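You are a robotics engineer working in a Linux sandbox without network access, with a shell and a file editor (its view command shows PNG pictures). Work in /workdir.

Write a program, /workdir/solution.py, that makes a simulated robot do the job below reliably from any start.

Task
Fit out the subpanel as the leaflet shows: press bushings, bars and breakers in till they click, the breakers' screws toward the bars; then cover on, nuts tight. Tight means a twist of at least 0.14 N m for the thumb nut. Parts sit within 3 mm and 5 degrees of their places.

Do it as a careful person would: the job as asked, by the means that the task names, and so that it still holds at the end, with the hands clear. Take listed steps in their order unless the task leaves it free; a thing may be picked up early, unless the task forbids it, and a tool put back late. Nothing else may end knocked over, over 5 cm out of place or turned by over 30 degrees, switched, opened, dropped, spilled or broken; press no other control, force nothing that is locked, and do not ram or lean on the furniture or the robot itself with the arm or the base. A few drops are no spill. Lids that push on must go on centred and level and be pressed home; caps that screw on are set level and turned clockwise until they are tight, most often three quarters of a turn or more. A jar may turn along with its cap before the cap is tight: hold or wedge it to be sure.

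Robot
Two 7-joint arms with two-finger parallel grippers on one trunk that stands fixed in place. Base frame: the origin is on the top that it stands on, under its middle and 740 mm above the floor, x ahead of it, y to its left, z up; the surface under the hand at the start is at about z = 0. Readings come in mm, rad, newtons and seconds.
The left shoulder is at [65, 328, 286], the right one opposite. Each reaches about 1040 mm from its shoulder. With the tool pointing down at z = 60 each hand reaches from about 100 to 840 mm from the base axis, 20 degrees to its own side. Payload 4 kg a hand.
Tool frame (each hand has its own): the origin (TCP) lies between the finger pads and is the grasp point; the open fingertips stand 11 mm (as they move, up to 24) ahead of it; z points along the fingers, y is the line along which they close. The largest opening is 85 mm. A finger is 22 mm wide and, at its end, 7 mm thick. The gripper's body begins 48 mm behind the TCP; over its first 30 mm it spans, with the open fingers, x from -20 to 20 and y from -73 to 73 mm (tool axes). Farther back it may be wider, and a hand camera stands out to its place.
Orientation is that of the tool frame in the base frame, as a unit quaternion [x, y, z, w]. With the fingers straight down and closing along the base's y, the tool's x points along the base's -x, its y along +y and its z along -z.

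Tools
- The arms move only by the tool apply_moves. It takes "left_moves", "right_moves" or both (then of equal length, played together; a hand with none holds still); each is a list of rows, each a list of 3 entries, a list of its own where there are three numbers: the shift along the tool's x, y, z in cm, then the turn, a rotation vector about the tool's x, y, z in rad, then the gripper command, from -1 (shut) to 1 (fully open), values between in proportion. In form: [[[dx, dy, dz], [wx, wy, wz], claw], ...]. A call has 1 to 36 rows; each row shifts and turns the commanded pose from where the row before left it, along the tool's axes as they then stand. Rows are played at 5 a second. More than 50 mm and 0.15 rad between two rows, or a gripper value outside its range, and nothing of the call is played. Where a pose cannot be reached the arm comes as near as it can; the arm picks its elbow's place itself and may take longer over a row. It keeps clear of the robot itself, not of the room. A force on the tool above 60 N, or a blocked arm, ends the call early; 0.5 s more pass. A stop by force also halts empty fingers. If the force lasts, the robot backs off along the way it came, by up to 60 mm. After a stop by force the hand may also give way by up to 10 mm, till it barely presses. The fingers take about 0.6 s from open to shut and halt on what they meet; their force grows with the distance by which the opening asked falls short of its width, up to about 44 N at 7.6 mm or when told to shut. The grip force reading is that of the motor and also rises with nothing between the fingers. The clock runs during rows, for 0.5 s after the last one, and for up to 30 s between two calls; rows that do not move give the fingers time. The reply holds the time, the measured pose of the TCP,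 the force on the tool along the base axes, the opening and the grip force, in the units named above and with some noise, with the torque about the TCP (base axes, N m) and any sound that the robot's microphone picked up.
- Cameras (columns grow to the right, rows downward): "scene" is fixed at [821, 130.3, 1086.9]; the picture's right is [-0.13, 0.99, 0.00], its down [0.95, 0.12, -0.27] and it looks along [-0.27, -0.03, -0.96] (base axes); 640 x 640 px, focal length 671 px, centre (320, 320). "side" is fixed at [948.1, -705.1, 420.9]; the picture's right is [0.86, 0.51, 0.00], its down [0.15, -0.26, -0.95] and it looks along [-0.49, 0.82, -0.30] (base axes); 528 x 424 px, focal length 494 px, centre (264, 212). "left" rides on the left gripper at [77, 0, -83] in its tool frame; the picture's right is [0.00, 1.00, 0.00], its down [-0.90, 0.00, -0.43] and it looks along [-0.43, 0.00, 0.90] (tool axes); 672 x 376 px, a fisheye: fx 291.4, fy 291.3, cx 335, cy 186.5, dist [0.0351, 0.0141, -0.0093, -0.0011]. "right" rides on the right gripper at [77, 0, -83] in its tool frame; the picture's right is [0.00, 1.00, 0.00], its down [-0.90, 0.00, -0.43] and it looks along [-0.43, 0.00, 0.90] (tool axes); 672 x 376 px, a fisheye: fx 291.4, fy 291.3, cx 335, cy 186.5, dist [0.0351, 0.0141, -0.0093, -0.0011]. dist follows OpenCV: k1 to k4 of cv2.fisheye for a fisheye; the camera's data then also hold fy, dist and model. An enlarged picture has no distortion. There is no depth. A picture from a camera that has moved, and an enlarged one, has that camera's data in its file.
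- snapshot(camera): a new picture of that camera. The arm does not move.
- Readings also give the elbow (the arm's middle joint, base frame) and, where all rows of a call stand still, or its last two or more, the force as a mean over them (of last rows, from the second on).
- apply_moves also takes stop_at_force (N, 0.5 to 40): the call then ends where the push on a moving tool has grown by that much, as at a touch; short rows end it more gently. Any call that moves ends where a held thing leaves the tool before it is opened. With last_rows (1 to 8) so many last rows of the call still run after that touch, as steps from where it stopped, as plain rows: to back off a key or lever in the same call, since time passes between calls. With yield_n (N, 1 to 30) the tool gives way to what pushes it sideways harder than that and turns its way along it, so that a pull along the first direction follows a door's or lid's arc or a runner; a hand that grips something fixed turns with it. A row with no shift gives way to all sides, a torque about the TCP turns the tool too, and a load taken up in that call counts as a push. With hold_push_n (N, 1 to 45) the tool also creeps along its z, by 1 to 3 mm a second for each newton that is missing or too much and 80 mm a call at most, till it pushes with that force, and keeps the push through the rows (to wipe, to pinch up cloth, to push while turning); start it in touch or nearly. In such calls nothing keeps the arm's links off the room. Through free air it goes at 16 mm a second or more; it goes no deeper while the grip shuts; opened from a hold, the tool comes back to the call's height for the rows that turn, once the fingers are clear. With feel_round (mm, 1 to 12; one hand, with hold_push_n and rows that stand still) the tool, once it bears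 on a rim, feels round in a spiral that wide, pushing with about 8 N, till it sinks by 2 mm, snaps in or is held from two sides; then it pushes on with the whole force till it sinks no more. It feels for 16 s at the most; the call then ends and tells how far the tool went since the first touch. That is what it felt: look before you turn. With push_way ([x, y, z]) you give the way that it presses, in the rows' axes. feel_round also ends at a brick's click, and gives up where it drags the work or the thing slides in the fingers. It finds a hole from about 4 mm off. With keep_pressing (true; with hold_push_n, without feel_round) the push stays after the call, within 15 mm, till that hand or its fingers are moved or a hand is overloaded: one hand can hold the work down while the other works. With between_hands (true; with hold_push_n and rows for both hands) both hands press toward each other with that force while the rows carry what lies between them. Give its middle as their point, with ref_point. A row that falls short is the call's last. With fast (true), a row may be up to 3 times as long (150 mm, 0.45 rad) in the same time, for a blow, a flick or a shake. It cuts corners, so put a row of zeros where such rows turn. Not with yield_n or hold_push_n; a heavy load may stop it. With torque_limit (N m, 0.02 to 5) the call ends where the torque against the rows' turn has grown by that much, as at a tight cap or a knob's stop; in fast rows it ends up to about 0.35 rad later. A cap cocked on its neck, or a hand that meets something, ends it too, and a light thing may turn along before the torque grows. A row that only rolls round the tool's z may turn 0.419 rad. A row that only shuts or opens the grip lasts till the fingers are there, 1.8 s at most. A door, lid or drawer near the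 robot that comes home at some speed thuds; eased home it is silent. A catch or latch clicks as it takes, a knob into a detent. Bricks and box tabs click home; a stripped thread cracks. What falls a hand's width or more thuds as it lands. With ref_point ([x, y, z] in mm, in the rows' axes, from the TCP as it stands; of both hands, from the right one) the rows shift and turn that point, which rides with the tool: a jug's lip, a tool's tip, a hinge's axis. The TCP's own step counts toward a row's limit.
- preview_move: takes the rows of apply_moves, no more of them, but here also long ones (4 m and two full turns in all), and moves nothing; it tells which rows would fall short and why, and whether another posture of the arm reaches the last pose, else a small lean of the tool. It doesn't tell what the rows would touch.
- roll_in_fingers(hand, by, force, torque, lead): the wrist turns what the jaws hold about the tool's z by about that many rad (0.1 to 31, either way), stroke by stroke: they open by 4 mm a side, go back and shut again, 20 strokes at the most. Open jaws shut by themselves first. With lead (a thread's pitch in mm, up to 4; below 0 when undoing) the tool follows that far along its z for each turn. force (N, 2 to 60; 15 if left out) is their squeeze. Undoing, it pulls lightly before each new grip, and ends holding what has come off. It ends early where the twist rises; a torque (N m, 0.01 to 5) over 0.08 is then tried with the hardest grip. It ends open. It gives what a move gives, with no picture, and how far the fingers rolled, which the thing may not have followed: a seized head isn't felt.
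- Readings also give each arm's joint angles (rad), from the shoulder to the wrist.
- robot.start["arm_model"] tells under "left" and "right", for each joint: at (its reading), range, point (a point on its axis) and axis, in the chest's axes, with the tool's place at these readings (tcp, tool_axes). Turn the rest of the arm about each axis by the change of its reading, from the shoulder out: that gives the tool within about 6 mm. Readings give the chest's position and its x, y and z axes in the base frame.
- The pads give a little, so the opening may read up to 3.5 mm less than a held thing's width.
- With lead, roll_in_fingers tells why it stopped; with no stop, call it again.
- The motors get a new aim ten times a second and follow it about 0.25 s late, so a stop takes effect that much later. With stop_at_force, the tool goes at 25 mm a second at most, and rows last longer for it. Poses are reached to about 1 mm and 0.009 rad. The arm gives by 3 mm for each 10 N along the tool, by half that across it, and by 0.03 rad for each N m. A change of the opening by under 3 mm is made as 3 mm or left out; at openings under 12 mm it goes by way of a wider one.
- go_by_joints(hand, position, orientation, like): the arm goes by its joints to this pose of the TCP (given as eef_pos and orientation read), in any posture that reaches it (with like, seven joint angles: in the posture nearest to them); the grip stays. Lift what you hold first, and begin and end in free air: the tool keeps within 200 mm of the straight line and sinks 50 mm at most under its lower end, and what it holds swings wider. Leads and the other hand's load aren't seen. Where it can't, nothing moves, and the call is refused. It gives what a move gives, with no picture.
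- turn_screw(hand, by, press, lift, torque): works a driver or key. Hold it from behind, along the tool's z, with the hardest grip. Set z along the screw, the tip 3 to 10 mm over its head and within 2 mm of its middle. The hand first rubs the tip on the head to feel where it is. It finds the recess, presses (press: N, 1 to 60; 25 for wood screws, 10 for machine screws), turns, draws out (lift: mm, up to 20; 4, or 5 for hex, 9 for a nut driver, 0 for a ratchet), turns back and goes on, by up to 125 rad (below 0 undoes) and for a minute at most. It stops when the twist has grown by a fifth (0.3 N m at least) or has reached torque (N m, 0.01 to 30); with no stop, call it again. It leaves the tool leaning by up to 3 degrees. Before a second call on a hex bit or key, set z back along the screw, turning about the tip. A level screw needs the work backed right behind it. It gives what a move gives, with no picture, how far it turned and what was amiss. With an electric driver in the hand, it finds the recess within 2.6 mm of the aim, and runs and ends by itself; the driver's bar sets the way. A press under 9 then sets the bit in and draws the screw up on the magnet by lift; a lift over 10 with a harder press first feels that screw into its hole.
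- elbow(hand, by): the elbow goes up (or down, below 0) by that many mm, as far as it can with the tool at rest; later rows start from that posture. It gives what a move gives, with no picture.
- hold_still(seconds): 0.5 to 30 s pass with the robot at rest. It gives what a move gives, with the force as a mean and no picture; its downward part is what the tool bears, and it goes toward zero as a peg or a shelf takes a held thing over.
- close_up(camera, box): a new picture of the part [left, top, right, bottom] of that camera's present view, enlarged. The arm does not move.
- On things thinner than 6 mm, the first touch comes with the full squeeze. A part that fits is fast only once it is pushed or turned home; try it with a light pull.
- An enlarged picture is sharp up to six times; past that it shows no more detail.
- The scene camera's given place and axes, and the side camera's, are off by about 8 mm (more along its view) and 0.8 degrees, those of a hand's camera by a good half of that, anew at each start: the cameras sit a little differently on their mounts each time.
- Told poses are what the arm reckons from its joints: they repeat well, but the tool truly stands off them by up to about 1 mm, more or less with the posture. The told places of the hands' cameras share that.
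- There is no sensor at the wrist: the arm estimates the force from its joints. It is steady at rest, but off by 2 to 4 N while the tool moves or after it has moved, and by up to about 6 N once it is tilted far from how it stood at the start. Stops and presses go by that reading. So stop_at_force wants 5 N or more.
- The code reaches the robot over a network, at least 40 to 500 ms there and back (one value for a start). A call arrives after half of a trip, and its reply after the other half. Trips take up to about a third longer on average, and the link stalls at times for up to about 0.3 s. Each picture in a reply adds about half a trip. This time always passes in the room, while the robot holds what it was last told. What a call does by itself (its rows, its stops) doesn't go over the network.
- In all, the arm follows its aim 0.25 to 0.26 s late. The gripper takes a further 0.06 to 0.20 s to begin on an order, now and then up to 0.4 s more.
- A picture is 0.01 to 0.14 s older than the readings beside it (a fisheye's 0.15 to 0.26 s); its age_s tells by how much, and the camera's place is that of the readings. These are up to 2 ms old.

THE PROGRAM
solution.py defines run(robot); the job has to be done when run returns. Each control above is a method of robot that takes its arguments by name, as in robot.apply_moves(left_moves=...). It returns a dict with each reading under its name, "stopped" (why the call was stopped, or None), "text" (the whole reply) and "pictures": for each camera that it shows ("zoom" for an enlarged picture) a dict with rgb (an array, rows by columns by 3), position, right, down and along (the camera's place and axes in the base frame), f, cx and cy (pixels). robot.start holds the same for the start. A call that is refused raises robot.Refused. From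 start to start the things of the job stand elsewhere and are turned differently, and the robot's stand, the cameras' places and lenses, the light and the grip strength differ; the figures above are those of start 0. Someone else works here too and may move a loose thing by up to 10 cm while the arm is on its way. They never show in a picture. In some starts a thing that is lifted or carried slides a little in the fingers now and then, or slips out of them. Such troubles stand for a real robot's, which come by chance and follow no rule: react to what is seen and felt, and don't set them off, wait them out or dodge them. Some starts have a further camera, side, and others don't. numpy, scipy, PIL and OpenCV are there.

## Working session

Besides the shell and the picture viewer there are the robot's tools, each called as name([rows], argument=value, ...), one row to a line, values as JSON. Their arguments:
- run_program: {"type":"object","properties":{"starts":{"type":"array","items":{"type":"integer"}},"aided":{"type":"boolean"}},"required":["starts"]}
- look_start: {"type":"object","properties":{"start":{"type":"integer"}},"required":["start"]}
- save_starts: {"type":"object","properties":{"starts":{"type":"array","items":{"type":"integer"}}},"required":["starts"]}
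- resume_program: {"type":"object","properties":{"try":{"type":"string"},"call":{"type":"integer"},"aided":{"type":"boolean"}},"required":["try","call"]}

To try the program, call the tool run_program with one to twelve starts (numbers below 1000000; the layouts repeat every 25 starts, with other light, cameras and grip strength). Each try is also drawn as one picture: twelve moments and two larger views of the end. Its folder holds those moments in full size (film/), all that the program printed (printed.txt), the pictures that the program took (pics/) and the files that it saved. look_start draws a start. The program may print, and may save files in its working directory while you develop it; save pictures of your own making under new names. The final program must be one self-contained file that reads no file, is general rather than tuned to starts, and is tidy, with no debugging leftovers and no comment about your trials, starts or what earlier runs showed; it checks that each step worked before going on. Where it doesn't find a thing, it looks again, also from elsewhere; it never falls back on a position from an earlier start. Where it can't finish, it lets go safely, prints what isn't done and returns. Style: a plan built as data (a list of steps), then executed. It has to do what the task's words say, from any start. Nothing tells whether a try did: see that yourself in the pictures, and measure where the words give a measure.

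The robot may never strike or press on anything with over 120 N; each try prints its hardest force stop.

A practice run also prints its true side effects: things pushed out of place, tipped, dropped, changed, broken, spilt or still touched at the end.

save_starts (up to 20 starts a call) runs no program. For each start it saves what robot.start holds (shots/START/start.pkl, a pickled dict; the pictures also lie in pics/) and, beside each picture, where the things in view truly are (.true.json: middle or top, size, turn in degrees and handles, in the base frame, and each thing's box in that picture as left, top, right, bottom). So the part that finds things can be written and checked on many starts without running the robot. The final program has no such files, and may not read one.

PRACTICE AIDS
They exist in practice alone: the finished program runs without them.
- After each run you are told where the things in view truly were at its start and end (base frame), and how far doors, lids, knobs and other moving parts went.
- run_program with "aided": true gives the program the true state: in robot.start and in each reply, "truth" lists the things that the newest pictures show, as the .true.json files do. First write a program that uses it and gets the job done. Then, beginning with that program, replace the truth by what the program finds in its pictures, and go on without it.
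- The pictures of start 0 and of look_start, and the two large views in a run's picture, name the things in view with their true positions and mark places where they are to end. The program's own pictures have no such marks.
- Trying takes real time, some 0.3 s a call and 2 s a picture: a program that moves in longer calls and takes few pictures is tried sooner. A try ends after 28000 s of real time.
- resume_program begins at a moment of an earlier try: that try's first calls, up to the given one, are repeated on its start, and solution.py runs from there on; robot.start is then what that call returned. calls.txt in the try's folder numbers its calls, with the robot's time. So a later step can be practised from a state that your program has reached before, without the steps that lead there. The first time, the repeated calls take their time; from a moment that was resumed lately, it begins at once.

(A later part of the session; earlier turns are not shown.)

```bash
cd /workdir/dev; cat src/h_planning.py; cat t68.py; cat rp.py
```

```text
# ---------------------------------------------------------------- choosing grips

LOOK_BACK, HOVER, STANDOFF, STEEPEST = 90.0, 70.0, 50.0, 48 * DEG
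MEETING_PLACES = ((0, 230, -70), (0.2, 230, 30), (0.3, -240, -40), (0.6, 60, -160), (0.7, -80, -160), (2, 0, 0))
EYE, PAD = (77, 0, -83), np.array(list(product(range(-10, 11, 2), [0], range(-21, 0, 2))))


@dataclass(eq=False)
class Grip:
    """The tool's frame in the frame of the part that it holds."""
    kind: Kind
    frame: np.ndarray
    width: float
    seats: bool
    cost: float = 0.0
    measured: bool = False

    def hand(self, tool, wider=0.0):
        return hand_shape(round(min(85, self.width + wider), 1)).blocks(tool)

    def part(self, tool):
        return Part(self.kind, tool @ inverse(self.frame))

    def body(self, tool):
        return np.r_[self.hand(tool), self.part(tool).blocks]


@lru_cache(None)
def grips(kind):
    """Every way to take a part of this kind with enough of the pads, without touching it elsewhere."""
    found, solid = [], kind.shape.blocks(np.eye(4))
    for clamp, step, side, back in product(kind.clamps, range(24), (1, -1), (0, 2.5, 5)):
        approach = turn(clamp.axis * step * 15 * DEG) @ (X if clamp.axis[2] else -Z)
        place = clamp.centre + approach * (clamp.depth - back - fingertip(clamp.width))
        frame = pose(place, np.c_[np.cross(side * clamp.axis, approach), side * clamp.axis, approach])
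        cost = clamp.cost + 0.4 * back + 0.3 * min(step % 6, -step % 6) + 0.12 * abs(clamp.centre[0]) * clamp.seats
        grip = Grip(kind, frame, clamp.width, clamp.seats, cost)
        pad = carry(frame, PAD + (0, side * (clamp.width / 2 - 1.2), fingertip(clamp.width)))
        touched = (outside(pad, solid).max(2) < 0).any(0).mean()
        if back <= clamp.depth + 1 and touched > 0.05 and distances(grip.hand(frame, 2), solid, 1).min() > -0.3:
            found.append(grip)
    return found


@dataclass(eq=False)
class Move:
    """Where a hand is to go with a grip, and how wide it opens there."""
    cost: float
    hand: str
    tool: np.ndarray
    grip: Grip
    wider: float = 0.0
    part: Part = None
    taker: Grip = None

    @property
    def opening(self):
        return min(85.0, self.grip.width + self.wider)


def cheapest(options, judge, enough, limit=np.inf):
    """The best of the first `enough` feasible moves; an option is a least cost and the judge's arguments."""
    moves = []
    for least, *arguments in sorted(options, key=lambda option: option[0]):
        if least >= limit or len(moves) == enough:
            break
        move = judge(*arguments)
        if move:
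            move.cost += least
            moves.append(move)
            limit = min(limit, move.cost)
    return min(moves, key=lambda move: move.cost, default=None)


@lru_cache(None)
def takers(grip):
    """The seating grips that another hand can take while this one holds, each with its cost."""
    holding, found = grip.hand(grip.frame), []
    given = np.concatenate([holding] + [grip.hand(backed(grip.frame, back), 12) for back in (0, 25)])
    for taker in grips(grip.kind):
        if taker.seats and taker.frame[2, 2] < -0.9 and taker.frame[:3, 2] @ grip.frame[:3, 2] < 0.55:
            room = distances(given, taker.hand(taker.frame), 10).min()
            for back in (0, 25, STANDOFF):
                if room > 2.5:
                    room = min(room, distances(holding, taker.hand(backed(taker.frame, back), 14), 10).min())
            if room > 2.5:
                found.append((taker.cost + 6 * tilt_of(taker.frame) + tightness(room, 10), taker))
    return found


def tightness(room, wanted):
    return 3 * max(0.0, 1 - room / wanted) ** 2


def hidden(points, tool, screens):
    """The share of the points that the camera on the tool cannot see."""
    return np.any([shape.hides(frame, carry(tool, EYE), points) for shape, frame, _ in screens], 0).mean()


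class Planner:
    """Plans how a part gets to its seat, for the bench as it now stands.  `failures` are tool frames to avoid."""

    def __init__(self, rig, world, step, failures, without=None):
        self.rig, self.world, self.step, self.failures = rig, world, step, failures
        self.obstacles, self.seat = world.obstacles(without), world.panel @ step.seat
        self.seating, self.handing, self.setting_down, self.free_spots = (
            lru_cache(None)(method) for method in (self.seating, self.handing, self.setting_down, self.free_spots))

    def strain(self, hand, *tools):
        """The cost of the arm's postures for these frames, the first of which is where it works."""
        arm, slack, room = self.rig.arms[hand], 1.0, 30.0
        for tool in tools:
            angles = arm.posture(tool)
            if angles is None:
                return None
            slack, room = min(slack, arm.slack(angles)), min(room, arm.room(angles, self.obstacles))
            if slack < 0.12 or room < 6:
                return None
        gaps = [gap(tools[0], tool) for tool in self.failures]
        failed = sum(distance < 15 and angle < 0.4 for distance, angle in gaps)
        return tightness(slack, 0.6) + 2 * tightness(room, 30) + 3 * failed ** 2

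    def detour(self, hand, tool):
        distance, angle = gap(self.rig.tool(hand), tool)
        return 0.001 * distance + 0.15 * angle + 0.6 * (distance > 130 or angle > 0.2)

    def looking(self, place):
        """The move that shows the place to a hand's camera, or None."""
        ring, screens = place + circle(0, 0, 22, 0, 8), self.world.screens()

        def judge(hand, tool):
            strain = self.strain(hand, tool, shifted(tool, Z * 40))
            if strain is None or distances(hand_shape(85).blocks(tool), self.obstacles).min() < 30:
                return None
            return Move(strain + 3 * hidden(ring, tool, screens), hand, tool, None)

        options = []
        for hand, yaw, lean, distance in product(HANDS, range(0, 360, 30), (0, -20, 20), (240, 320)):
            tool = self.world.cameras.aim(hand, place, distance, yaw * DEG, lean * DEG)
            options.append((self.detour(hand, tool) + abs(lean) / 40 + distance / 160, hand, tool))
        return cheapest(options, judge, 20)

    def lowering(self, hand, grip, tool, least):
        """The move that brings a held part straight down to the tool's frame and lets it go, or None."""
        for wider in (10, 6):
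            stations = [grip.hand(shifted(tool, Z * up), more) for up in (0, 15, 35) for more in (0, wider)]
            room = distances(np.concatenate(stations), self.obstacles, 4).min()
            if room > (1.5 if wider > 6 else least):
                strain = self.strain(hand, tool, shifted(tool, Z * HOVER))
                return None if strain is None else Move(strain + tightness(room, 4), hand, tool, grip, wider)
        return None

    def seating(self, hand, grip):
        if not grip.seats or grip.kind is not self.step.kind or tilt_of(grip.frame) > self.step.steepest:
            return None
        tools = [self.seat @ same @ grip.frame for same in grip.kind.symmetries]
        return cheapest([(6 * tilt_of(tool) + self.detour(hand, tool), tool) for tool in tools],
                        lambda tool: self.lowering(hand, grip, tool, -2.0 if grip.measured else 0.5), 6)

    def retaking(self):
        """The move that would grip a part which lies on the seat, or None."""
        options = [(grip.cost + 6 * tilt_of(grip.frame), hand, grip)
                   for hand, grip in product(HANDS, grips(self.step.kind))]
        return cheapest(options, self.seating, 8)

    def handing(self, hand, grip):
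        """The move that offers the part to the other hand, which can then seat it; or None."""
        def judge(taker):
            seating = self.seating(OTHER[hand], taker)
            move = self.meeting(hand, grip, taker) if seating else None
            if move:
                move.cost += seating.cost - 6 * tilt_of(taker.frame)
            return move

        return cheapest(takers(grip), judge, 4) if grip.kind is self.step.kind else None

    def meeting(self, hand, grip, taker):
        """Where two hands with these grips can meet, low over the board and beside the panel."""
        across = unit(grip.frame[:3, 2] - taker.frame[:3, 2])
        down = unit(grip.frame[:3, 2] + taker.frame[:3, 2] + 1e-3 * np.cross(across, taker.frame[:3, 1]))
        down = unit(down - across * (down @ across))

        def judge(place, yaw):
            way = turn(Z * yaw) @ Y * -SIDE[hand]
            frame = pose(place, np.c_[-Z, way, np.cross(-Z, way)] @ np.c_[down, across, np.cross(down, across)].T)
            giver, receiver = (frame @ pose(-grip.kind.shape.middle) @ each.frame for each in (grip, taker))
            if distances(np.r_[grip.body(giver), taker.hand(receiver, 14)], self.obstacles, 20).min() < 20:
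                return None
            strains = (self.strain(hand, giver, backed(giver, 70)),
                       self.strain(OTHER[hand], receiver, backed(receiver, STANDOFF)))
            return None if None in strains else Move(sum(strains), hand, giver, grip, 12, taker=taker)

        options = [(cost + rise / 100 + abs(yaw), carry(self.world.bench, (x, y, 120 + rise)), yaw)
                   for rise, (cost, x, y), yaw in product((0, 50), MEETING_PLACES, (0, -0.45, 0.45))]
        return cheapest(options, judge, 3, 3.0)

    def free_spots(self, kind):
        """Places on the board with room all round and within easy reach, each with its cost."""
        spots = np.array(list(product(np.arange(-310, 311, 20), np.arange(-170, 71, 20), [0])), float)
        spots, half = carry(self.world.bench, spots), 0.75 * kind.shape.radius
        cubes = np.c_[spots + Z * 35, np.tile([half, half, 30, *self.world.bench[:3, :3].ravel()], (len(spots), 1))]
        rooms = distances(cubes, self.obstacles[len(BENCH.boxes) - len(CLEATS):], 45)
        reaches = np.min([np.linalg.norm((spots - arm.shoulder)[:, :2], axis=1) for arm in self.rig.arms.values()], 0)
        costs = [tightness(room, 40) + max(0, abs(reach - 480) - 110) / 30 for room, reach in zip(rooms, reaches)]
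        chosen = []
        for k in np.argsort(costs):
            if rooms[k] > 4 and all(np.linalg.norm(spots[k] - spot) > 70 for _, spot in chosen):
                chosen.append((costs[k], spots[k]))
        return chosen[:8]

    def setting_down(self, hand, grip):
        """The move that lays the part on a free spot, or None.

        It is set upright if the grip allows; else it is laid across the arm, where a leaning hand gets at it best.
        The cover goes back onto its rails.  A part that has slid up the fingers may be let go a little high.
        """
        kind, options = grip.kind, []
        if kind is COVER:
            tools = [self.world.bench @ COVER_REST @ same @ grip.frame for same in kind.symmetries]
            options = [(self.detour(hand, tool), tool) for tool in tools]
        for (rest, _), (cost, spot) in product(kind.rests, self.free_spots(kind) if kind.small else ()):
            outward = unit((spot - self.rig.arms[hand].shoulder) * [1, 1, 0])
            for frame in turned_about(kind.shape, rest, spot + Z * 3, 30 * DEG):
                tool, lying = frame @ grip.frame, 5 * (1 - rest[2, 2]) + 2 * abs(frame[:3, 2] @ outward)
                if tilt_of(tool) < STEEPEST:
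                    options.append((cost + lying + tilt_of(tool) + self.detour(hand, tool), tool))
        if grip.measured:
            options += [(cost + 20, shifted(tool, Z * 12)) for cost, tool in options]
        return cheapest(options, lambda tool: self.lowering(hand, grip, tool, 1.0), 3)

    def sequels(self, grip):
        """The ways to go on from a grip, each with its least cost."""
        if grip.kind is not self.step.kind:
            return [(0, self.setting_down)]
        tilt = tilt_of(grip.frame)
        ways = [(16 + 6 * (tilt > STEEPEST), self.setting_down), (4, self.handing)]
        return ways + [(2 * tilt, self.seating)] * bool(grip.seats and tilt <= self.step.steepest)

    def picking(self, parts, hands=HANDS):
        """The best move to take one of the parts, or None."""
        around = {part: self.world.obstacles(part) for part in parts}
        screens = {part: self.world.screens(part) for part in parts}

        @lru_cache(None)
        def access(part, grip, same):
            """The cost of getting the fingers to the grip and how much wider they open for it; or None."""
            tool = part.frame @ part.kind.aliases[same] @ grip.frame
            if distances(grip.hand(tool, 9), around[part], 1).min() < 0.7:
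                return None
            rooms = {}
            for wider in (16, 9):
                stations = [grip.hand(backed(tool, back), wider) for back in (0, 18, 45, LOOK_BACK)]
                rooms[wider] = distances(np.concatenate([grip.hand(tool), *stations]), around[part], 5).min()
            cost, wider = min((tightness(room, 5) + (wider < 16), wider) for wider, room in rooms.items())
            cost += 3 * hidden(part.corners + Z * 3, backed(tool, LOOK_BACK), screens[part])
            return (cost, wider) if rooms[wider] > 0.7 else None

        def judge(part, grip, same, hand, tool, sequel):
            way_in = access(part, grip, same)
            strain = way_in and self.strain(hand, tool, backed(tool, LOOK_BACK), shifted(tool, Z * 80))
            after = None if strain is None else sequel(hand, grip)
            return after and Move(way_in[0] + strain + after.cost, hand, tool, grip, way_in[1], part)

        options = []
        for part in parts:
            for same, grip in product(range(len(part.kind.aliases)), grips(part.kind)):
                tool = part.frame @ part.kind.aliases[same] @ grip.frame
                if tilt_of(tool) < STEEPEST:
                    cost = grip.cost + 2 * tilt_of(tool) + 8 * max(0, 0.55 - part.score)
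                    options += [(cost + least + self.detour(hand, tool), part, grip, same, hand, tool, sequel)
                                for hand, (least, sequel) in product(hands, self.sequels(grip))]
        return cheapest(options, judge, 60)

    def next_pick(self):
        """The move to take a part for the step, one that has dropped into the panel first, or else one in its way."""
        seats = [self.world.panel @ step.seat for step in PLAN if step.kind is self.step.kind and step is not self.step]
        wanted = [part for part in self.world.loose
                  if part.kind is self.step.kind and not any(part.lies_on(seat, 7) for seat in seats)]
        strays = [part for part in wanted if self.world.over_panel(part.corners).any()]
        nearby = [part for part in self.world.loose if part.kind.clamps and part.kind.small and part not in wanted
                  and not self.world.over_panel(part.middle) and any(part.distance(other) < 25 for other in wanted)]
        return self.picking(strays) or self.picking(wanted) or self.picking(nearby)
from rp import *
from rp import _C
import re
ims=[]
for run in sorted(r for r in os.listdir('../runs') if re.match('02[34]',r)):
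  R=rec(run)[1]
  for n in moments(run,'measure_stud'):
    j=at(run,n,'measure_stud'); hand,place=j.args[:2]; W=j.world; held=j.in_hand(hand); p0=W.panel; j.rig.robot.n+=1
    sc=[]; bf=best_fit
    import lib
    lib.best_fit=lambda *a,**k:(sc.append(bf(*a,**k)),sc[-1])[1]
    try: W.measure_stud(hand,place,held)
    except Trouble as e: print(e)
    lib.best_fit=bf; v=j.views[-1]
    ks=[m for m in R if m>n and R[m][2]=='roll_in_fingers']
    if not ks: continue
    x=R[ks[0]-1][3]; tool=pose(x[hand+'_eef_pos'],Rotation.from_quat(x[hand+'_orientation']).as_matrix()); went=carry(tool@inverse(j.held[hand].frame),0*Z)
    e=tool[:3,:3].T@(went-carry(W.panel,np.array(place)))
    print(run[2:],n,hand[0],'s%.2f'%sc[0][0],'went-new (tool axes)',e,'calls',ks[0]-n)
    im=v.rgb.copy(); f=W.panel@pose(place); px,_=v.project(carry(f,STUD.points[visible_edges(v,STUD,f,held)]))
    for a,b in px: cv2.circle(im,(int(a),int(b)),1,(255,0,0),-1)
    c=px.mean(0).astype(int); ims.append(np.array(Image.fromarray(im).crop((c[0]-75,c[1]-75,c[0]+75,c[1]+75))))
  _C.clear()
ims+=[ims[0]*0]*(-len(ims)%11)
Image.fromarray(np.vstack([np.hstack(ims[k:k+11]) for k in range(0,len(ims),11)])).save('a.png')
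"""Replays recorded moments: job=at(run,n,name) gives a Job whose robot answers with the recorded replies from call n+1."""
from lib import *
import lib
np.set_printoptions(precision=1)
_C={}
def rec(run):
    if run not in _C:
        R=records(f'../runs/{run}/rec.pkl'); _C[run]=(R[0][2],{r[1]:r for r in R if r[0]=='reply'},[r for r in R if r[0]=='state'])
    return _C[run]
@lru_cache(None)
def files(run):
    R=rec(run)[1]; ns=[n for n in R if R[n][3].get('pictures')]
    fs=sorted(glob.glob(f'../runs/{run}/pics/*.png'),key=lambda f:int(os.path.basename(f).split('_')[0])); fs=[f for f in fs if int(os.path.basename(f).split('_')[0])]
    return dict(zip(ns,fs[-len(ns):] if len(fs)>len(ns)+1 else fs))
def reply(run,n):
    x=dict(rec(run)[1][n][3]); x['pictures']={c:dict(p,rgb=np.array(Image.open(files(run)[n]).convert('RGB'))) for c,p in x.get('pictures',{}).items()}
    return x
class Replay:
    class Refused(Exception): pass
    def __init__(s,run,n): s.run,s.n,s.start=run,n,rec(run)[0]
    def __getattr__(s,name):
        def f(**k):
            s.n+=1; assert rec(s.run)[1][s.n][2]==name,(name,s.n); return reply(s.run,s.n)
        return f
def moments(run,name): return [r[1] for r in rec(run)[2] if r[2]==name]
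def at(run,n,name):
    _,_,_,args,s=[r for r in rec(run)[2] if r[1]==n and r[2]==name][-1]; j=Job(Replay(run,n)); W=j.world
    W.loose=[Part(KINDS[k],f,c) for k,f,c in s['loose']]; W.ghosts=[Part(NUT,pose(g-NUT.shape.middle)) for g in s['ghosts']]; W.seats=[(KINDS[k],f) for k,f in s['seats']]; W.panel,W.bench=s['panel'],s['bench']
    j.cameras.mounts.update(s['mounts']); j.held={h:Grip(KINDS[k],f,w,st) for h,(k,f,w,st) in s['held'].items()}
    j.step=next((p for p in PLAN if p.name==s['step']),None); j.failures=list(s['failures']); j.rig.asked=dict(s['asked']); j.rig.reading=s['reading']
    W.leads=[Part(KINDS[k],f,c) for k,f,c in s.get('leads',[])]; W.lifted={KINDS[k] for k in s.get('lifted',[])}; j.rig.clicks=s.get('clicks',0)
    j.args=[Part(KINDS[a[1]],a[2],a[3]) if isinstance(a,tuple) and a[0]=='lead' else W.loose[a[1]] if isinstance(a,tuple) and a[0]=='part' else KINDS[a[1]] if isinstance(a,tuple) and a[0]=='kind' else a for a in args]
    ov=lambda k:View('scene',reply(run,k)['pictures']['scene'],j.cameras.mounts)
    if s.get('overview'): W.overview=ov(s['overview'])
    for k,m,fs in s.get('before',[]): W.before={KINDS[k]:(ov(m),[Part(KINDS[k],f) for f in fs])}; W.change=differences(W.before[KINDS[k]][0],W.overview)
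    look=j.cameras.look; j.views=[]
    j.cameras.look=lambda *a:(j.views.append(look(*a)),j.views[-1])[1]
    return j
def diff(a,b): v=as_six(inverse(a)@b); return '%s %s'%(v[:3],v[3:]/DEG)
```

```bash
cd /workdir/dev; cat src/c_vision.py src/g_world.py
```

```text
# ---------------------------------------------------------------- fitting shapes to pictures

WINDOW = 45.0


def told_frame(picture):
    return pose(picture["position"], turn(turn_of(np.c_[picture["right"], picture["down"], picture["along"]])))


class View:
    """One pinhole picture.  `mounts` holds the correction of each camera's told place."""

    def __init__(self, camera, picture, mounts, screens=()):
        self.camera, self.mounts, self.screens = camera, mounts, list(screens)
        self.told = told_frame(picture)
        self.focal, self.centre = float(picture["f"]), np.array([picture["cx"], picture["cy"]], float) - 0.5
        self.rgb = picture["rgb"]
        self.size = np.array(self.rgb.shape[1::-1])
        self.tones = cv2.GaussianBlur(np.log(self.rgb.astype(np.float32) + 40), (0, 0), 0.8)
        self.brightness = np.log(np.percentile(self.rgb[::4, ::4].mean(2), 70) + 10)
        self.unexplained = np.ones(self.rgb.shape[:2], np.uint8)

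    @property
    def frame(self):
        return self.told @ self.mounts[self.camera]

    def project(self, points):
        local = carry(inverse(self.frame), points)
        depth = np.maximum(local[..., 2], 1.0)
        return self.centre + self.focal * local[..., :2] / depth[..., None], depth

    def point_at(self, pixel, height):
        eye, ray = self.frame[:3, 3], self.frame[:3, :3] @ np.r_[pixel - self.centre, self.focal]
        return eye + ray * (height - eye[2]) / ray[2]

    def pass_over(self, things):
        """Keeps searches from being drawn to the edges of these things."""
        self.unexplained[:] = 1
        for shape, frame, _ in things:
            pixels, depth = self.project(carry(frame, shape.corners))
            if depth.min() > 20:
                hull = cv2.convexHull(np.round(pixels).astype(np.int32))
                cv2.fillConvexPoly(self.unexplained, hull, 0)
                cv2.polylines(self.unexplained, [hull], True, 0, int(4 * self.focal / depth.mean()) + 1)

    def shows(self, points, others=(), border=4):
        pixels, _ = self.project(points)
        seen = ((pixels > border) & (pixels < self.size - 1 - border)).all(1)
        eye = self.frame[:3, 3]
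        for shape, frame, margin in self.screens + list(others):
            index = np.flatnonzero(seen)
            seen[index] = ~shape.hides(frame, eye, points[index], margin)
        return seen


def sample(image, pixels):
    grid = pixels.reshape(len(pixels), -1, 2).astype(np.float32)
    values = cv2.remap(image, grid, None, cv2.INTER_LINEAR, borderMode=cv2.BORDER_REPLICATE)
    return values.reshape(pixels.shape[:-1] + image.shape[2:])


def differences(earlier, later):
    """By how much two pictures of a fixed camera differ beyond noise, a slight shift and soft shadows."""
    tones = later.tones - cv2.GaussianBlur(later.tones - earlier.tones, (0, 0), 5)
    excess = np.maximum(tones - cv2.dilate(earlier.tones, None), cv2.erode(earlier.tones, None) - tones).max(2)
    return cv2.dilate(np.maximum(excess - 0.04, 0), np.ones((5, 5)))


def visible_edges(view, shape, frame, others=()):
    """Indices of the edge samples that the view can show."""
    index = shape.edges_seen_from(carry(inverse(frame), view.frame[:3, 3]))
    return index[view.shows(carry(frame, shape.points[index]), others)]


def match_edges(view, shape, frame, index, reach):
    """Looks across each sample for the picture's edge, `reach` mm at most to either side.

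    Gives the points, the direction in which each is measured, its offset in mm and its strength.
    """
    points = carry(frame, shape.points[index])
    pixels, depth = view.project(points)
    along = unit(view.project(points + 0.1 * shape.tangents[index] @ frame[:3, :3].T)[0] - pixels)
    across = along[:, ::-1] * [-1, 1]
    scale = view.focal / np.median(depth)
    span = max(reach * scale, 1.5)
    steps = np.arange(-int(span) - 3, int(span) + 4)
    width = max(1.0, 0.7 * scale) * np.array([-1, 0, 1])
    grid = (pixels[:, None, None] + steps[:, None, None] * across[:, None, None]
            + width[:, None] * along[:, None, None])
    profile = sample(view.tones, grid).mean(2)
    slope = np.linalg.norm(profile[:, 2:] - profile[:, :-2], axis=2)
    before, middle, after = slope[:, :-2], slope[:, 1:-1], slope[:, 2:]
    offsets = steps[2:-2] + np.clip((after - before) / (4 * middle - 2 * after - 2 * before + 1e-6), -0.5, 0.5)
    strength = np.where((middle >= before) & (middle > after), middle ** 2 / (middle ** 2 + 0.08 ** 2), 0)
    best = np.arange(len(index)), (strength * np.exp(-2 * (offsets / span) ** 2)).argmax(1)
    local = np.c_[across, -(across * (pixels - view.centre)).sum(1) / view.focal]
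    return points, local @ view.frame[:3, :3].T, offsets[best] * depth / view.focal, strength[best]


def weights(offsets, strength, reach):
    return strength / (1 + (offsets / (0.4 * reach)) ** 2) ** 2


def nudged(frame, pivot, step):
    return pose(pivot + step[:3]) @ spin(step[3:]) @ pose(-pivot) @ frame


def fit(shape, frame, view, reaches, spread, others=(), expected=None, axes=np.eye(3)):
    """Moves the shape onto the picture's edges.

    `spread` tells how far it may stray from the expected frame, in three shifts and three turns along `axes`.
    """
    expected = frame if expected is None else expected
    basis = np.kron(np.eye(2), axes)
    prior = basis @ np.diag(1 / np.square(spread)) @ basis.T
    for count, reach in enumerate(reaches):
        if count % 3 == 0:
            index = visible_edges(view, shape, frame, others)
        pivot = carry(frame, shape.middle)
        normal = prior.copy()
        swing = cv2.Rodrigues(expected[:3, :3] @ frame[:3, :3].T)[0].ravel()
        pull = prior @ np.r_[carry(expected, shape.middle) - pivot, swing]
        if len(index) > 3:
            points, ways, offsets, strength = match_edges(view, shape, frame, index, reach)
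            rates = np.c_[ways, np.cross(points - pivot, ways)]
            weighted = rates * weights(offsets, strength, reach)[:, None] / (0.4 + 0.3 * reach) ** 2
            normal += weighted.T @ rates
            pull += weighted.T @ offsets
        frame = nudged(frame, pivot, np.linalg.solve(normal, pull))
    return frame


def agreement(shape, frame, view, others=(), reach=1.5):
    """The share of the visible edge samples that lie on edges of the picture, and their number.

    Samples on the silhouette count double.
    """
    index = visible_edges(view, shape, frame, others)
    if len(index) <= 3:
        return 0.0, 0
    _, _, offsets, strength = match_edges(view, shape, frame, index, reach)
    sight = carry(inverse(frame), view.frame[:3, 3]) - shape.points[index]
    weight = 1 + ((shape.left[index] * sight).sum(1) * (shape.right[index] * sight).sum(1) < 0)
    return weight @ (strength * np.exp(-(1.5 * offsets / reach) ** 2)) / (weight.sum() + 4), len(index)


def edge_maps(view, plane, half, cell):
    """How much each cell of a square in the plane looks like an edge, for twelve directions."""
    steps = np.arange(-half, half + 1) * cell
    grid = np.stack([*np.meshgrid(steps, steps), np.zeros((len(steps), len(steps)))], -1)
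    pixels, depth = view.project(carry(plane, grid))
    blurred = cv2.GaussianBlur(view.tones, (0, 0), max(0.3, 0.4 * cell * view.focal / depth[half, half]))
    flat = sample(blurred, pixels)
    dx, dy = cv2.Sobel(flat, -1, 1, 0, scale=0.25), cv2.Sobel(flat, -1, 0, 1, scale=0.25)
    xx, yy, xy = (dx * dx).sum(2), (dy * dy).sum(2), (dx * dy).sum(2)
    total = xx + yy + 1e-9
    inside = ((pixels > 1) & (pixels < view.size - 2)).all(2)
    strength = total / (total + 0.12 ** 2) * inside * sample(view.unexplained, pixels)
    maps = [strength * ((xx * s * s + yy * c * c - 2 * xy * s * c) / total) ** 5
            for s, c in zip(np.sin(np.arange(12) * np.pi / 12), np.cos(np.arange(12) * np.pi / 12))]
    return [(50 * (each + cv2.dilate(each, np.ones((3, 3))))).astype(np.uint16) for each in maps]


def search(view, shape, guesses, plane, reach, cell, count):
    """Slides each guessed frame over the plane, `reach` mm each way; gives the frames that match best."""
    eye, half, margin = carry(inverse(plane), view.frame[:3, 3]), int(reach / cell), int(1.5 * shape.radius / cell) + 3
    maps, side, peaks = edge_maps(view, plane, half + margin, cell), 2 * half + 1, []
    window = np.ones((2 * min(6, int(0.2 * shape.radius / cell) + 1) + 1,) * 2)

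    def flattened(points):
        return (eye + (points - eye) * (eye[2] / (eye[2] - points[:, 2:])))[:, :2] / cell

    for guess in guesses:
        index, local = shape.edges_seen_from(carry(inverse(guess), view.frame[:3, 3])), inverse(plane) @ guess
        index = index[::len(index) // 130 + 1]
        spots = flattened(carry(local, shape.points[index]))
        ways = flattened(carry(local, shape.points[index] + shape.tangents[index])) - spots
        bins = np.round(np.arctan2(ways[:, 1], ways[:, 0]) * 12 / np.pi).astype(int) % 12
        score = np.zeros((side, side), np.uint16)
        for (x, y), way in zip(np.clip(np.round(spots).astype(int) + margin, 0, 2 * margin).tolist(), bins):
            score += maps[way][y:y + side, x:x + side]
        rows, columns = np.nonzero((score == cv2.dilate(score, window)) & (score > 5 * len(index)))
        for k in np.argsort(score[rows, columns])[:-count - 1:-1]:
            shift = plane[:3, :2] @ [columns[k] - half, rows[k] - half] * cell
            peaks.append((score[rows[k], columns[k]] / 100 / (len(index) + 8), shift, guess))
    best = []
    for score, shift, guess in sorted(peaks, key=lambda peak: -peak[0])[:40 * count]:
        rivals = [other for _, moved, other in best if np.linalg.norm(moved - shift) < 0.4 * shape.radius]
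        if len(best) < count and len(rivals) < 4 and all(gap(guess, other)[1] > 0.4 for other in rivals):
            best.append((score, shift, guess))
    return [(score, shifted(guess, shift)) for score, shift, guess in best]


@lru_cache(8)
def aspects(shape, is_round, distance):
    """How the shape's edges look from every side: the turn that shows that side, and the samples as complex numbers."""
    count = 16 if is_round else 340
    heights = np.cos((np.arange(count) + 0.5) * np.pi / count) if is_round else (np.arange(count) + 0.5) * 2 / count - 1
    found = []
    for number, height in enumerate(heights):
        way = turn(Z * 2.4 * number) @ [np.sqrt(1 - height ** 2), 0, height]
        axes, index = turn(swing_between(way, Z)), shape.edges_seen_from(shape.middle + distance * way)
        index = index[::len(index) // 80 + 1]
        ends = [(shape.points[index] + step * shape.tangents[index] - shape.middle) @ axes.T for step in (0, 1)]
        spots, ahead = (each[:, :2] @ [1, 1j] / (1 - each[:, 2] / distance) for each in ends)
        found.append((axes, spots, ahead - spots))
    return found


def search_all_ways(view, shape, is_round, centre):
    """Tries every orientation within WINDOW of the centre; gives scores and frames."""
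    eye, cell, margin = view.frame[:3, 3], shape.radius / 16, 21
    half, rolls = int(WINDOW / cell) + 2, np.exp(2j * np.pi * np.arange(32) / 32)[:, None]
    plane = pose(centre, turn(swing_between(Z, unit(eye - centre))))
    maps, side, peaks = np.array(edge_maps(view, plane, half + margin, cell), np.uint8), 2 * half + 1, []
    if maps.max(0)[margin // 2:-margin // 2, margin // 2:-margin // 2].sum() < 4000:
        return []
    patches = np.lib.stride_tricks.sliding_window_view(maps, (side, side), (1, 2))
    for axes, spots, ways in aspects(shape, is_round, round(np.linalg.norm(eye - centre) / 50) * 50):
        x, y = (np.clip(np.round(each / cell).astype(int) + margin, 0, 2 * margin)
                for each in ((spots * rolls).real, (spots * rolls).imag))
        scores = patches[np.round(np.angle(ways * rolls) * 12 / np.pi).astype(int) % 12, y, x].sum(1, dtype=np.uint16)
        best = scores.reshape(len(rolls), -1).max(1)
        for roll in np.argsort(best)[-8 if is_round else -2:]:
            row, column = np.unravel_index(scores[roll].argmax(), (side, side))
            place = carry(plane, np.array([column - half, row - half, 0]) * cell)
            rolled = plane[:3, :3] @ turn(Z * np.angle(rolls[roll, 0]))
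            facing = turn(swing_between(plane[:3, 2], unit(eye - place))) @ rolled
            peaks.append((best[roll] / 100 / (len(spots) + 8), pose(place, facing @ axes) @ pose(-shape.middle)))
    return sorted(peaks, key=lambda peak: -peak[0])[:60]


def turned_about(shape, rest, place, step, span=2 * np.pi):
    """Frames that have the shape's middle over the place and its foot on it, turned step by step."""
    height = -((shape.corners - shape.middle) @ rest[2]).min()
    return [pose(place + Z * height, turn(Z * yaw) @ rest) @ pose(-shape.middle)
            for yaw in np.arange(0, span - 1e-6, step)]


def nearer_and_farther(view, shape, frame, offsets):
    sight = unit(carry(frame, shape.middle) - view.frame[:3, 3])
    return [shifted(frame, sight * offset) for offset in offsets]


def best_fit(shape, starts, view, reaches, spread, **options):
    """The best agreement and its frame, of the fits from several starts."""
    frames = [fit(shape, start, view, reaches, spread, **options) for start in starts]
    scores = [agreement(shape, frame, view, options.get("others", ()), max(reaches[-1], 1.5))[0] for frame in frames]
    return max(scores), frames[np.argmax(scores)]


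def sight_panel(view, rough):
    """The panel's frame as an uncalibrated picture shows it."""
    guesses = [frame for yaw in (-3, -1.5, 0, 1.5, 3)
               for frame in nearer_and_farther(view, PANEL.shape, rough @ spin(Z * yaw * DEG), range(-16, 17, 4))]
    frame = search(view, PANEL.shape, guesses, shifted(rough, Z * 20), 45, 1.5, 1)[0][1]
    for offsets in ((-6, -3, 0, 3, 6), (-3, 0, 3)):
        score, frame = best_fit(PANEL.shape, nearer_and_farther(view, PANEL.shape, frame, offsets), view,
                                (6, 5, 4, 3, 3, 2, 2, 1.5, 1), (30, 30, 30, 0.02, 0.02, 0.1))
    return score, frame


def sight_pads(view, tool):
    """The tool's frame as an uncalibrated picture shows its open fingers."""
    view.screens = []
    guesses = nearer_and_farther(view, PADS, tool, np.arange(-12, 13, 2))
    plane = pose(carry(tool, PADS.middle), view.frame[:3, :3] @ FINGERS_DOWN)
    starts = [frame for _, frame in search(view, PADS, guesses, plane, 14, 0.7, 2)]
    return best_fit(PADS, starts, view, (2, 2, 1.5, 1, 1, 0.7, 0.7), (8, 8, 8, 0.01, 0.01, 0.01))


def patch_tones(view, shape, frame, others=()):
    """Label, redness, blueness and brightness of each marked point that the view shows."""
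    points, normals = carry(frame, shape.patches[:, :3]), shape.patches[:, 3:] @ frame[:3, :3].T
    eye = view.frame[:3, 3]
    seen = ((unit(eye - points) * normals).sum(1) > 0.25) & view.shows(points, [(shape, frame, 0.0), *others])
    if not seen.any():
        return shape.labels[seen], np.zeros((0, 3))
    red, green, blue = np.log(np.exp(sample(view.tones, view.project(points[seen])[0])) - 30).T
    return shape.labels[seen], np.c_[red - green, blue - green, (red + green + blue) / 3 - view.brightness]
# ---------------------------------------------------------------- what is known of the bench

TILE = 118.0
NEAR_TILES = list(product((-270, -50, 170, 390), (-155, 70)))
TILES = list(product((-490, -270, -50, 170, 390, 610), (-155, 70, 295)))
SURE, LIKELY, FAINT = 0.55, 0.46, 0.33


class World:
    """The panel, the parts that are in it and the things that lie about.

    leads: parts that may be there; ghosts: parts that were believed to be there and were not.
    before: for the kind last taken, the overview and the loose parts at that time.
    change: where the overview differs from that one.
    """

    def __init__(self, rig, cameras):
        self.rig, self.cameras = rig, cameras
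        self.bench = self.panel = self.overview = self.change = None
        self.loose, self.leads, self.ghosts, self.seats = [], [], [], []
        self.lifted, self.pictures, self.before = set(), {}, {}
        stand = Shape(1e3).block(-65, 65, -65, 65, 0, 900)
        for x, y, _ in (arm.shoulder for arm in rig.arms.values()):
            stand.block(x - 50, x + 50, y - 50, y + 50, 0, 190)
        self.stand = stand.done().blocks(np.eye(4))

    def things(self, without=None):
        seated = [Part(kind, self.panel @ seat) for kind, seat in self.seats]
        return [Part(PANEL, self.panel)] + seated + [part for part in self.loose if part is not without]

    def screens(self, without=None):
        return [thing.screen for thing in self.things(without)]

    def obstacles(self, without=None):
        """Blocks round everything; the bench is set a little lower, since fingertips work close above it."""
        if self.bench is None:
            return np.r_[self.stand, BENCH.blocks(pose(Z * 280))]
        blocks = [BENCH.blocks(shifted(self.bench, -Z * 1.5)), self.stand]
        for thing in self.things(without):
            blocks.append(thing.blocks)
            blocks[-1][:, 3:6] += 12 * (thing.kind is LEAFLET)
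        return np.concatenate(blocks)

    def over_panel(self, points):
        x, y, _ = carry(inverse(self.panel), points).T
        return (np.abs(x) < 122) & (np.abs(y) < 97)

    def floor(self, kind, points):
        """The height at which a thing of this kind would lie at each of the points."""
        x, y, _ = carry(inverse(self.bench), points).T
        covered = any(seated is COVER for seated, _ in self.seats)
        within = RIM + 2 if covered else RIM if kind is COVER else np.where(np.abs(y) < 38, SLOT_FLOOR, FLOOR)
        heights = BOARD_TOP + np.where(self.over_panel(points), within, 12 * (kind is COVER))
        return heights * ((np.abs(x) < 356) & (np.abs(y + 50) < 166) & (kind is not LEAFLET))

    def fallen(self, kind, frame, score):
        return Part(kind, shifted(frame, -Z * clearance(kind, frame, self.floor)), score)

    def missing(self, kind):
        return kind.count - sum(thing.kind is kind for thing in self.things())

    def is_at_source(self, part):
        return any(part.is_near(other, part.kind.shape.radius / 2) for other in self.before[part.kind][1])

    def is_background(self, part):
        """Whether the scene camera shows just what it showed at this place before such a part was taken."""
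        if part.kind not in self.before or self.is_at_source(part):
            return False
        points = carry(part.frame, part.kind.shape.points[::3])
        shown = self.overview.shows(points + Z * 2, self.screens(part))
        return shown.mean() > 0.4 and np.mean(sample(self.change, self.overview.project(points[shown])[0]) > 0) < 0.3

    def belief(self, part, instead_of=None):
        """The part's score: less where it has misled before or nothing has changed, none within another thing."""
        solid = np.concatenate([self.stand] + [thing.blocks for thing in self.things(instead_of)])
        if part.kind is not LEAFLET and distances(part.blocks, solid).min() < -8:
            return 0.0
        misled = sum(part.is_near(ghost, 15) for ghost in self.ghosts)
        return part.score * 0.8 ** misled * 0.4 ** self.is_background(part)

    def admit(self, parts, least):
        """Takes on those of the parts that are still missing and likely enough; tells whether there were any."""
        count = len(self.loose)
        for part in ranked(parts):
            if part.score > least and self.missing(part.kind) > 0 and self.belief(part) > least:
                earlier = (lead for lead in self.leads if lead.kind is part.kind and lead.is_near(part, 25))
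                part.keep_face(next(earlier, part))
                self.loose.append(part)
        return len(self.loose) > count

    def doubt(self, part):
        self.loose.remove(part)
        self.leads.append(part)

    def mistrust(self, part):
        self.doubt(part)
        self.ghosts.append(part)

    def take(self, part):
        self.before = {part.kind: (self.overview, [other for other in self.loose if other.kind is part.kind])}
        self.change = differences(self.overview, self.overview)
        self.loose.remove(part)
        self.lifted.add(part.kind)

    def build_in(self, part, seat):
        self.loose.remove(part)
        self.seats.append((part.kind, seat))
        self.before = {}

    def mask(self, view, kind):
        """Keeps searches off known things; the panel is searched only for what may have dropped into it."""
        view.pass_over(self.screens()[kind in self.lifted:] + [(edge, self.bench, 0) for edge in BENCH_EDGES])
        return view

    # ---- with the scene camera; the arms must be out of its way

    def scene(self, kind, x, y):
        """A picture of one tile of the bench; large things need the whole view."""
        if kind.small and (x, y) not in self.pictures:
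            self.pictures[x, y] = self.cameras.look("scene", carry(self.bench, rectangle(x, x, y, y, 20, -TILE - 47)))
        return self.pictures[x, y] if kind.small else self.overview

    def survey(self):
        """Brings the list of loose things up to date; what is not seen clearly becomes a lead."""
        self.pictures, self.overview = {}, self.cameras.overview()
        for earlier, _ in self.before.values():
            self.change = differences(earlier, self.overview)
        for part in [part for part in self.loose if not self.still_there(part)]:
            self.doubt(part)
        for last, kinds in product((False, True), FAMILIES):
            kinds = [kind for kind in kinds if self.missing(kind) > 0]
            if kinds:
                areas = [(self.mask(self.scene(kinds[0], x, y), None), self.bench @ pose((x, y, 0)), TILE)
                         for x, y in (NEAR_TILES if kinds[0].small else TILES)]
                found = sightings(kinds, areas, self.floor, self.screens(), 4 + 3 * sum(map(self.missing, kinds)))
                self.admit(found, FAINT if last and not kinds[0].clamps else SURE)
                self.leads += found * last

    def still_there(self, part):
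        place, shape, screens = carry(inverse(self.bench), part.middle)[:2], part.kind.shape, self.screens(part)
        view = self.scene(part.kind, *min(TILES, key=lambda centre: np.abs(place - centre).max()))
        if view.shows(part.corners + Z * 3, screens).mean() < 0.25:
            return True
        reaches = np.multiply((4, 3, 2, 2, 1.5), shape.grain)
        frame = fit(shape, part.frame, view, reaches, (4, 4, 0.5, 0.02, 0.02, 0.05), screens)
        seen = judged([part.kind], frame, view, screens)[0]
        return seen.score > 0.3 and seen.is_near(part, 3 * shape.grain)

    # ---- where to look for a missing part

    def promising(self, kind, parts):
        parts = [part for part in parts if part.kind is kind and part.score > 0.25 and self.belief(part) > 0.25]
        return distinct(parts, self.missing(kind) + 2)

    def leads_to(self, kind):
        return self.promising(kind, self.leads)

    def changes(self, kind):
        """Parts at the places that have changed since one was taken; the place that it left comes last."""
        if kind not in self.before:
            return []
        self.overview.pass_over([part.screen for part in self.loose])
        change, found = self.change * self.overview.unexplained, []
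        _, labels, _, middles = cv2.connectedComponentsWithStats(cv2.dilate(np.uint8(change > 0), np.ones((5, 5))))
        amounts = np.bincount(labels.ravel(), change.ravel())
        for k in np.argsort(-amounts)[:4]:
            guess = pose(self.overview.point_at(middles[k], 45), self.bench[:3, :3]) @ pose(-kind.shape.middle)
            if amounts[k] > max(3, amounts.max() / 25):
                found.append(Part(kind, grounded(kind, guess, self.overview, self.floor), FAINT))
        return sorted(found, key=self.is_at_source)

    def hints(self, kind):
        """What the scene camera shows that could be such a part, however it lies."""
        self.pictures = {}
        return self.promising(kind, [part for x, y in TILES for part in self.spotted(
            kind, self.scene(kind, x, y), carry(self.bench, (x, y, 0)))])

    def everywhere(self, kind):
        """Parts that it may have been taken for, and then places all over the bench, the panel first."""
        lookalikes = [part for part in self.loose if part.kind is not kind and part.kind in family(kind)]
        for part in lookalikes:
            self.loose.remove(part)
            yield part
        places = [(x, y) for x, y in product((-60, 60), (-45, 45))] + sorted(TILES, key=np.linalg.norm)
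        for x, y in places:
            yield self.fallen(kind, self.bench @ pose((x, y, 0)), 0.0)

    def spotted(self, kind, view, place):
        """Parts of this kind that the view shows within a tile round the place, however they lie."""
        spots = place + np.array(list(product((-75, 0, 75), (-75, 0, 75), [0]))) @ self.bench[:3, :3].T
        spots[:, 2] = self.floor(kind, spots) + 0.45 * kind.shape.radius
        screens, view = self.screens(), self.mask(view, kind)
        areas = [(view, pose(spot, self.bench[:3, :3]), WINDOW) for spot in spots]
        found = sightings([kind], areas, self.floor, screens, 4)
        return found + tumbled([kind], [(view, spot) for spot in spots if kind.small], self.floor, screens, 6)

    # ---- with a hand's camera

    def close_view(self, hand, part):
        return self.cameras.look(hand, ball(part.middle, part.kind.shape.radius + 45))

    def recognised(self, view, rough):
        """The likeliest part that the view shows at a rough sighting, however it lies."""
        kinds, screens = family(rough.kind), self.screens(rough)
        view.pass_over(screens[1:])
        found = refined(kinds, rough.frame, view, self.floor, screens, 14)
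        if rough.kind.slender:
            lying = sightings(kinds, [(view, pose(rough.middle, self.bench[:3, :3]), 20)], self.floor, screens, 3)
            for part in found[:1] + lying[:1]:
                found += rolled(part, view, self.floor, screens)
            found += lying + rolled(ranked(found + lying)[0], view, self.floor, screens)
        worth = partial(self.belief, instead_of=rough)
        if worth(likeliest(found, rough, worth)) < SURE and rough.kind.small:
            found = ranked(found + tumbled(kinds, [(view, rough.middle)], self.floor, screens, 10))[:30]
        return likeliest(found, rough, worth)

    def discover(self, hand, lead):
        """Looks for a part at the lead, or else all round it; gives what was seen."""
        found = [self.recognised(self.close_view(hand, lead), lead)] if lead.score else []
        if not self.admit(found, SURE):
            view = self.cameras.look(hand, ball(lead.middle, TILE + 30))
            for rough in self.promising(lead.kind, self.spotted(lead.kind, view, lead.middle)):
                found.append(self.recognised(self.close_view(hand, rough), rough))
            self.admit(found, SURE)
        return found

    def inspect(self, hand, target):
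        """Measures the target and its neighbours; tells whether it lies where it was seen before."""
        view = self.close_view(hand, target)
        seen = self.recognised(view, target)
        steady = seen.is_near(target, 10)
        if (seen.score < FAINT) if steady else (self.belief(seen, target) < LIKELY):
            self.mistrust(target)
            raise Trouble(f"the {target.kind.name} is not where it was seen")
        target.update(seen)
        for part in self.loose:
            if part is not target and part.kind.leans and part.kind.small and part.distance(target) < 28:
                view.pass_over([])
                seen = likeliest(refined(family(part.kind), part.frame, view, self.floor, self.screens(part), 6), part)
                if seen.score > 0.5:
                    part.update(seen)
        return steady

    def measured(self, view, shape, frame, screens, spread):
        starts = [frame @ pose(step) for step in (0 * Z, *circle(0, 0, 2.5, 0, 4), *circle(0, 0, 5, 0, 4))]
        return best_fit(shape, starts, view, (4, 3, 3, 2, 1.5, 1.5, 1, 1), spread, expected=frame, others=screens)

    def measure_panel(self, hand, held=()):
        """Sets the panel's frame to what this hand's camera shows."""
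        view = self.cameras.look(hand, carry(self.panel, PANEL.shape.corners))
        score, frame = self.measured(view, PANEL.shape, self.panel, [*self.screens()[1:], *held],
                                     (5, 5, 2, 0.003, 0.003, 0.02))
        if score < 0.45:
            raise Trouble("the panel is not seen clearly")
        self.panel = frame

    def measure_row(self, hand, held):
        """Sets the panel's frame by the breakers, as far as they show through the cover's window."""
        view = self.cameras.look(hand, carry(self.panel, ROW.corners))
        screens = [part.screen for part in self.loose] + held
        score, frame = self.measured(view, ROW, self.panel, screens, (3, 3, 0.7, 0.002, 0.002, 0.01))
        if score > 0.35:
            self.panel = frame

    def measure_stud(self, hand, place, held):
        """Sets the panel's frame by the stud at this place, which is found by the cover's hole round it."""
        foot = pose(np.r_[self.panel[:2, 3], BOARD_TOP], turn(Z * heading(self.panel[:3, 0]))) @ pose(place)
        view, spread = self.cameras.look(hand, ball(foot[:3, 3], 28)), (0.8, 0.8, 0.1, 0.001, 0.001, 0.001)
        starts = [foot] + [frame for _, frame in search(view, STUD_IN_HOLE, [foot], foot, 10, 0.5, 5)]
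        score, foot = best_fit(STUD_IN_HOLE, starts, view, (1.5, 1.2, 1), spread, others=held)
        if score < 0.4:
            raise Trouble("the stud is not seen clearly")
        self.panel = fit(STUD, foot, view, (1.2, 1, 0.8, 0.8), spread, held) @ pose(-np.array(place))
```

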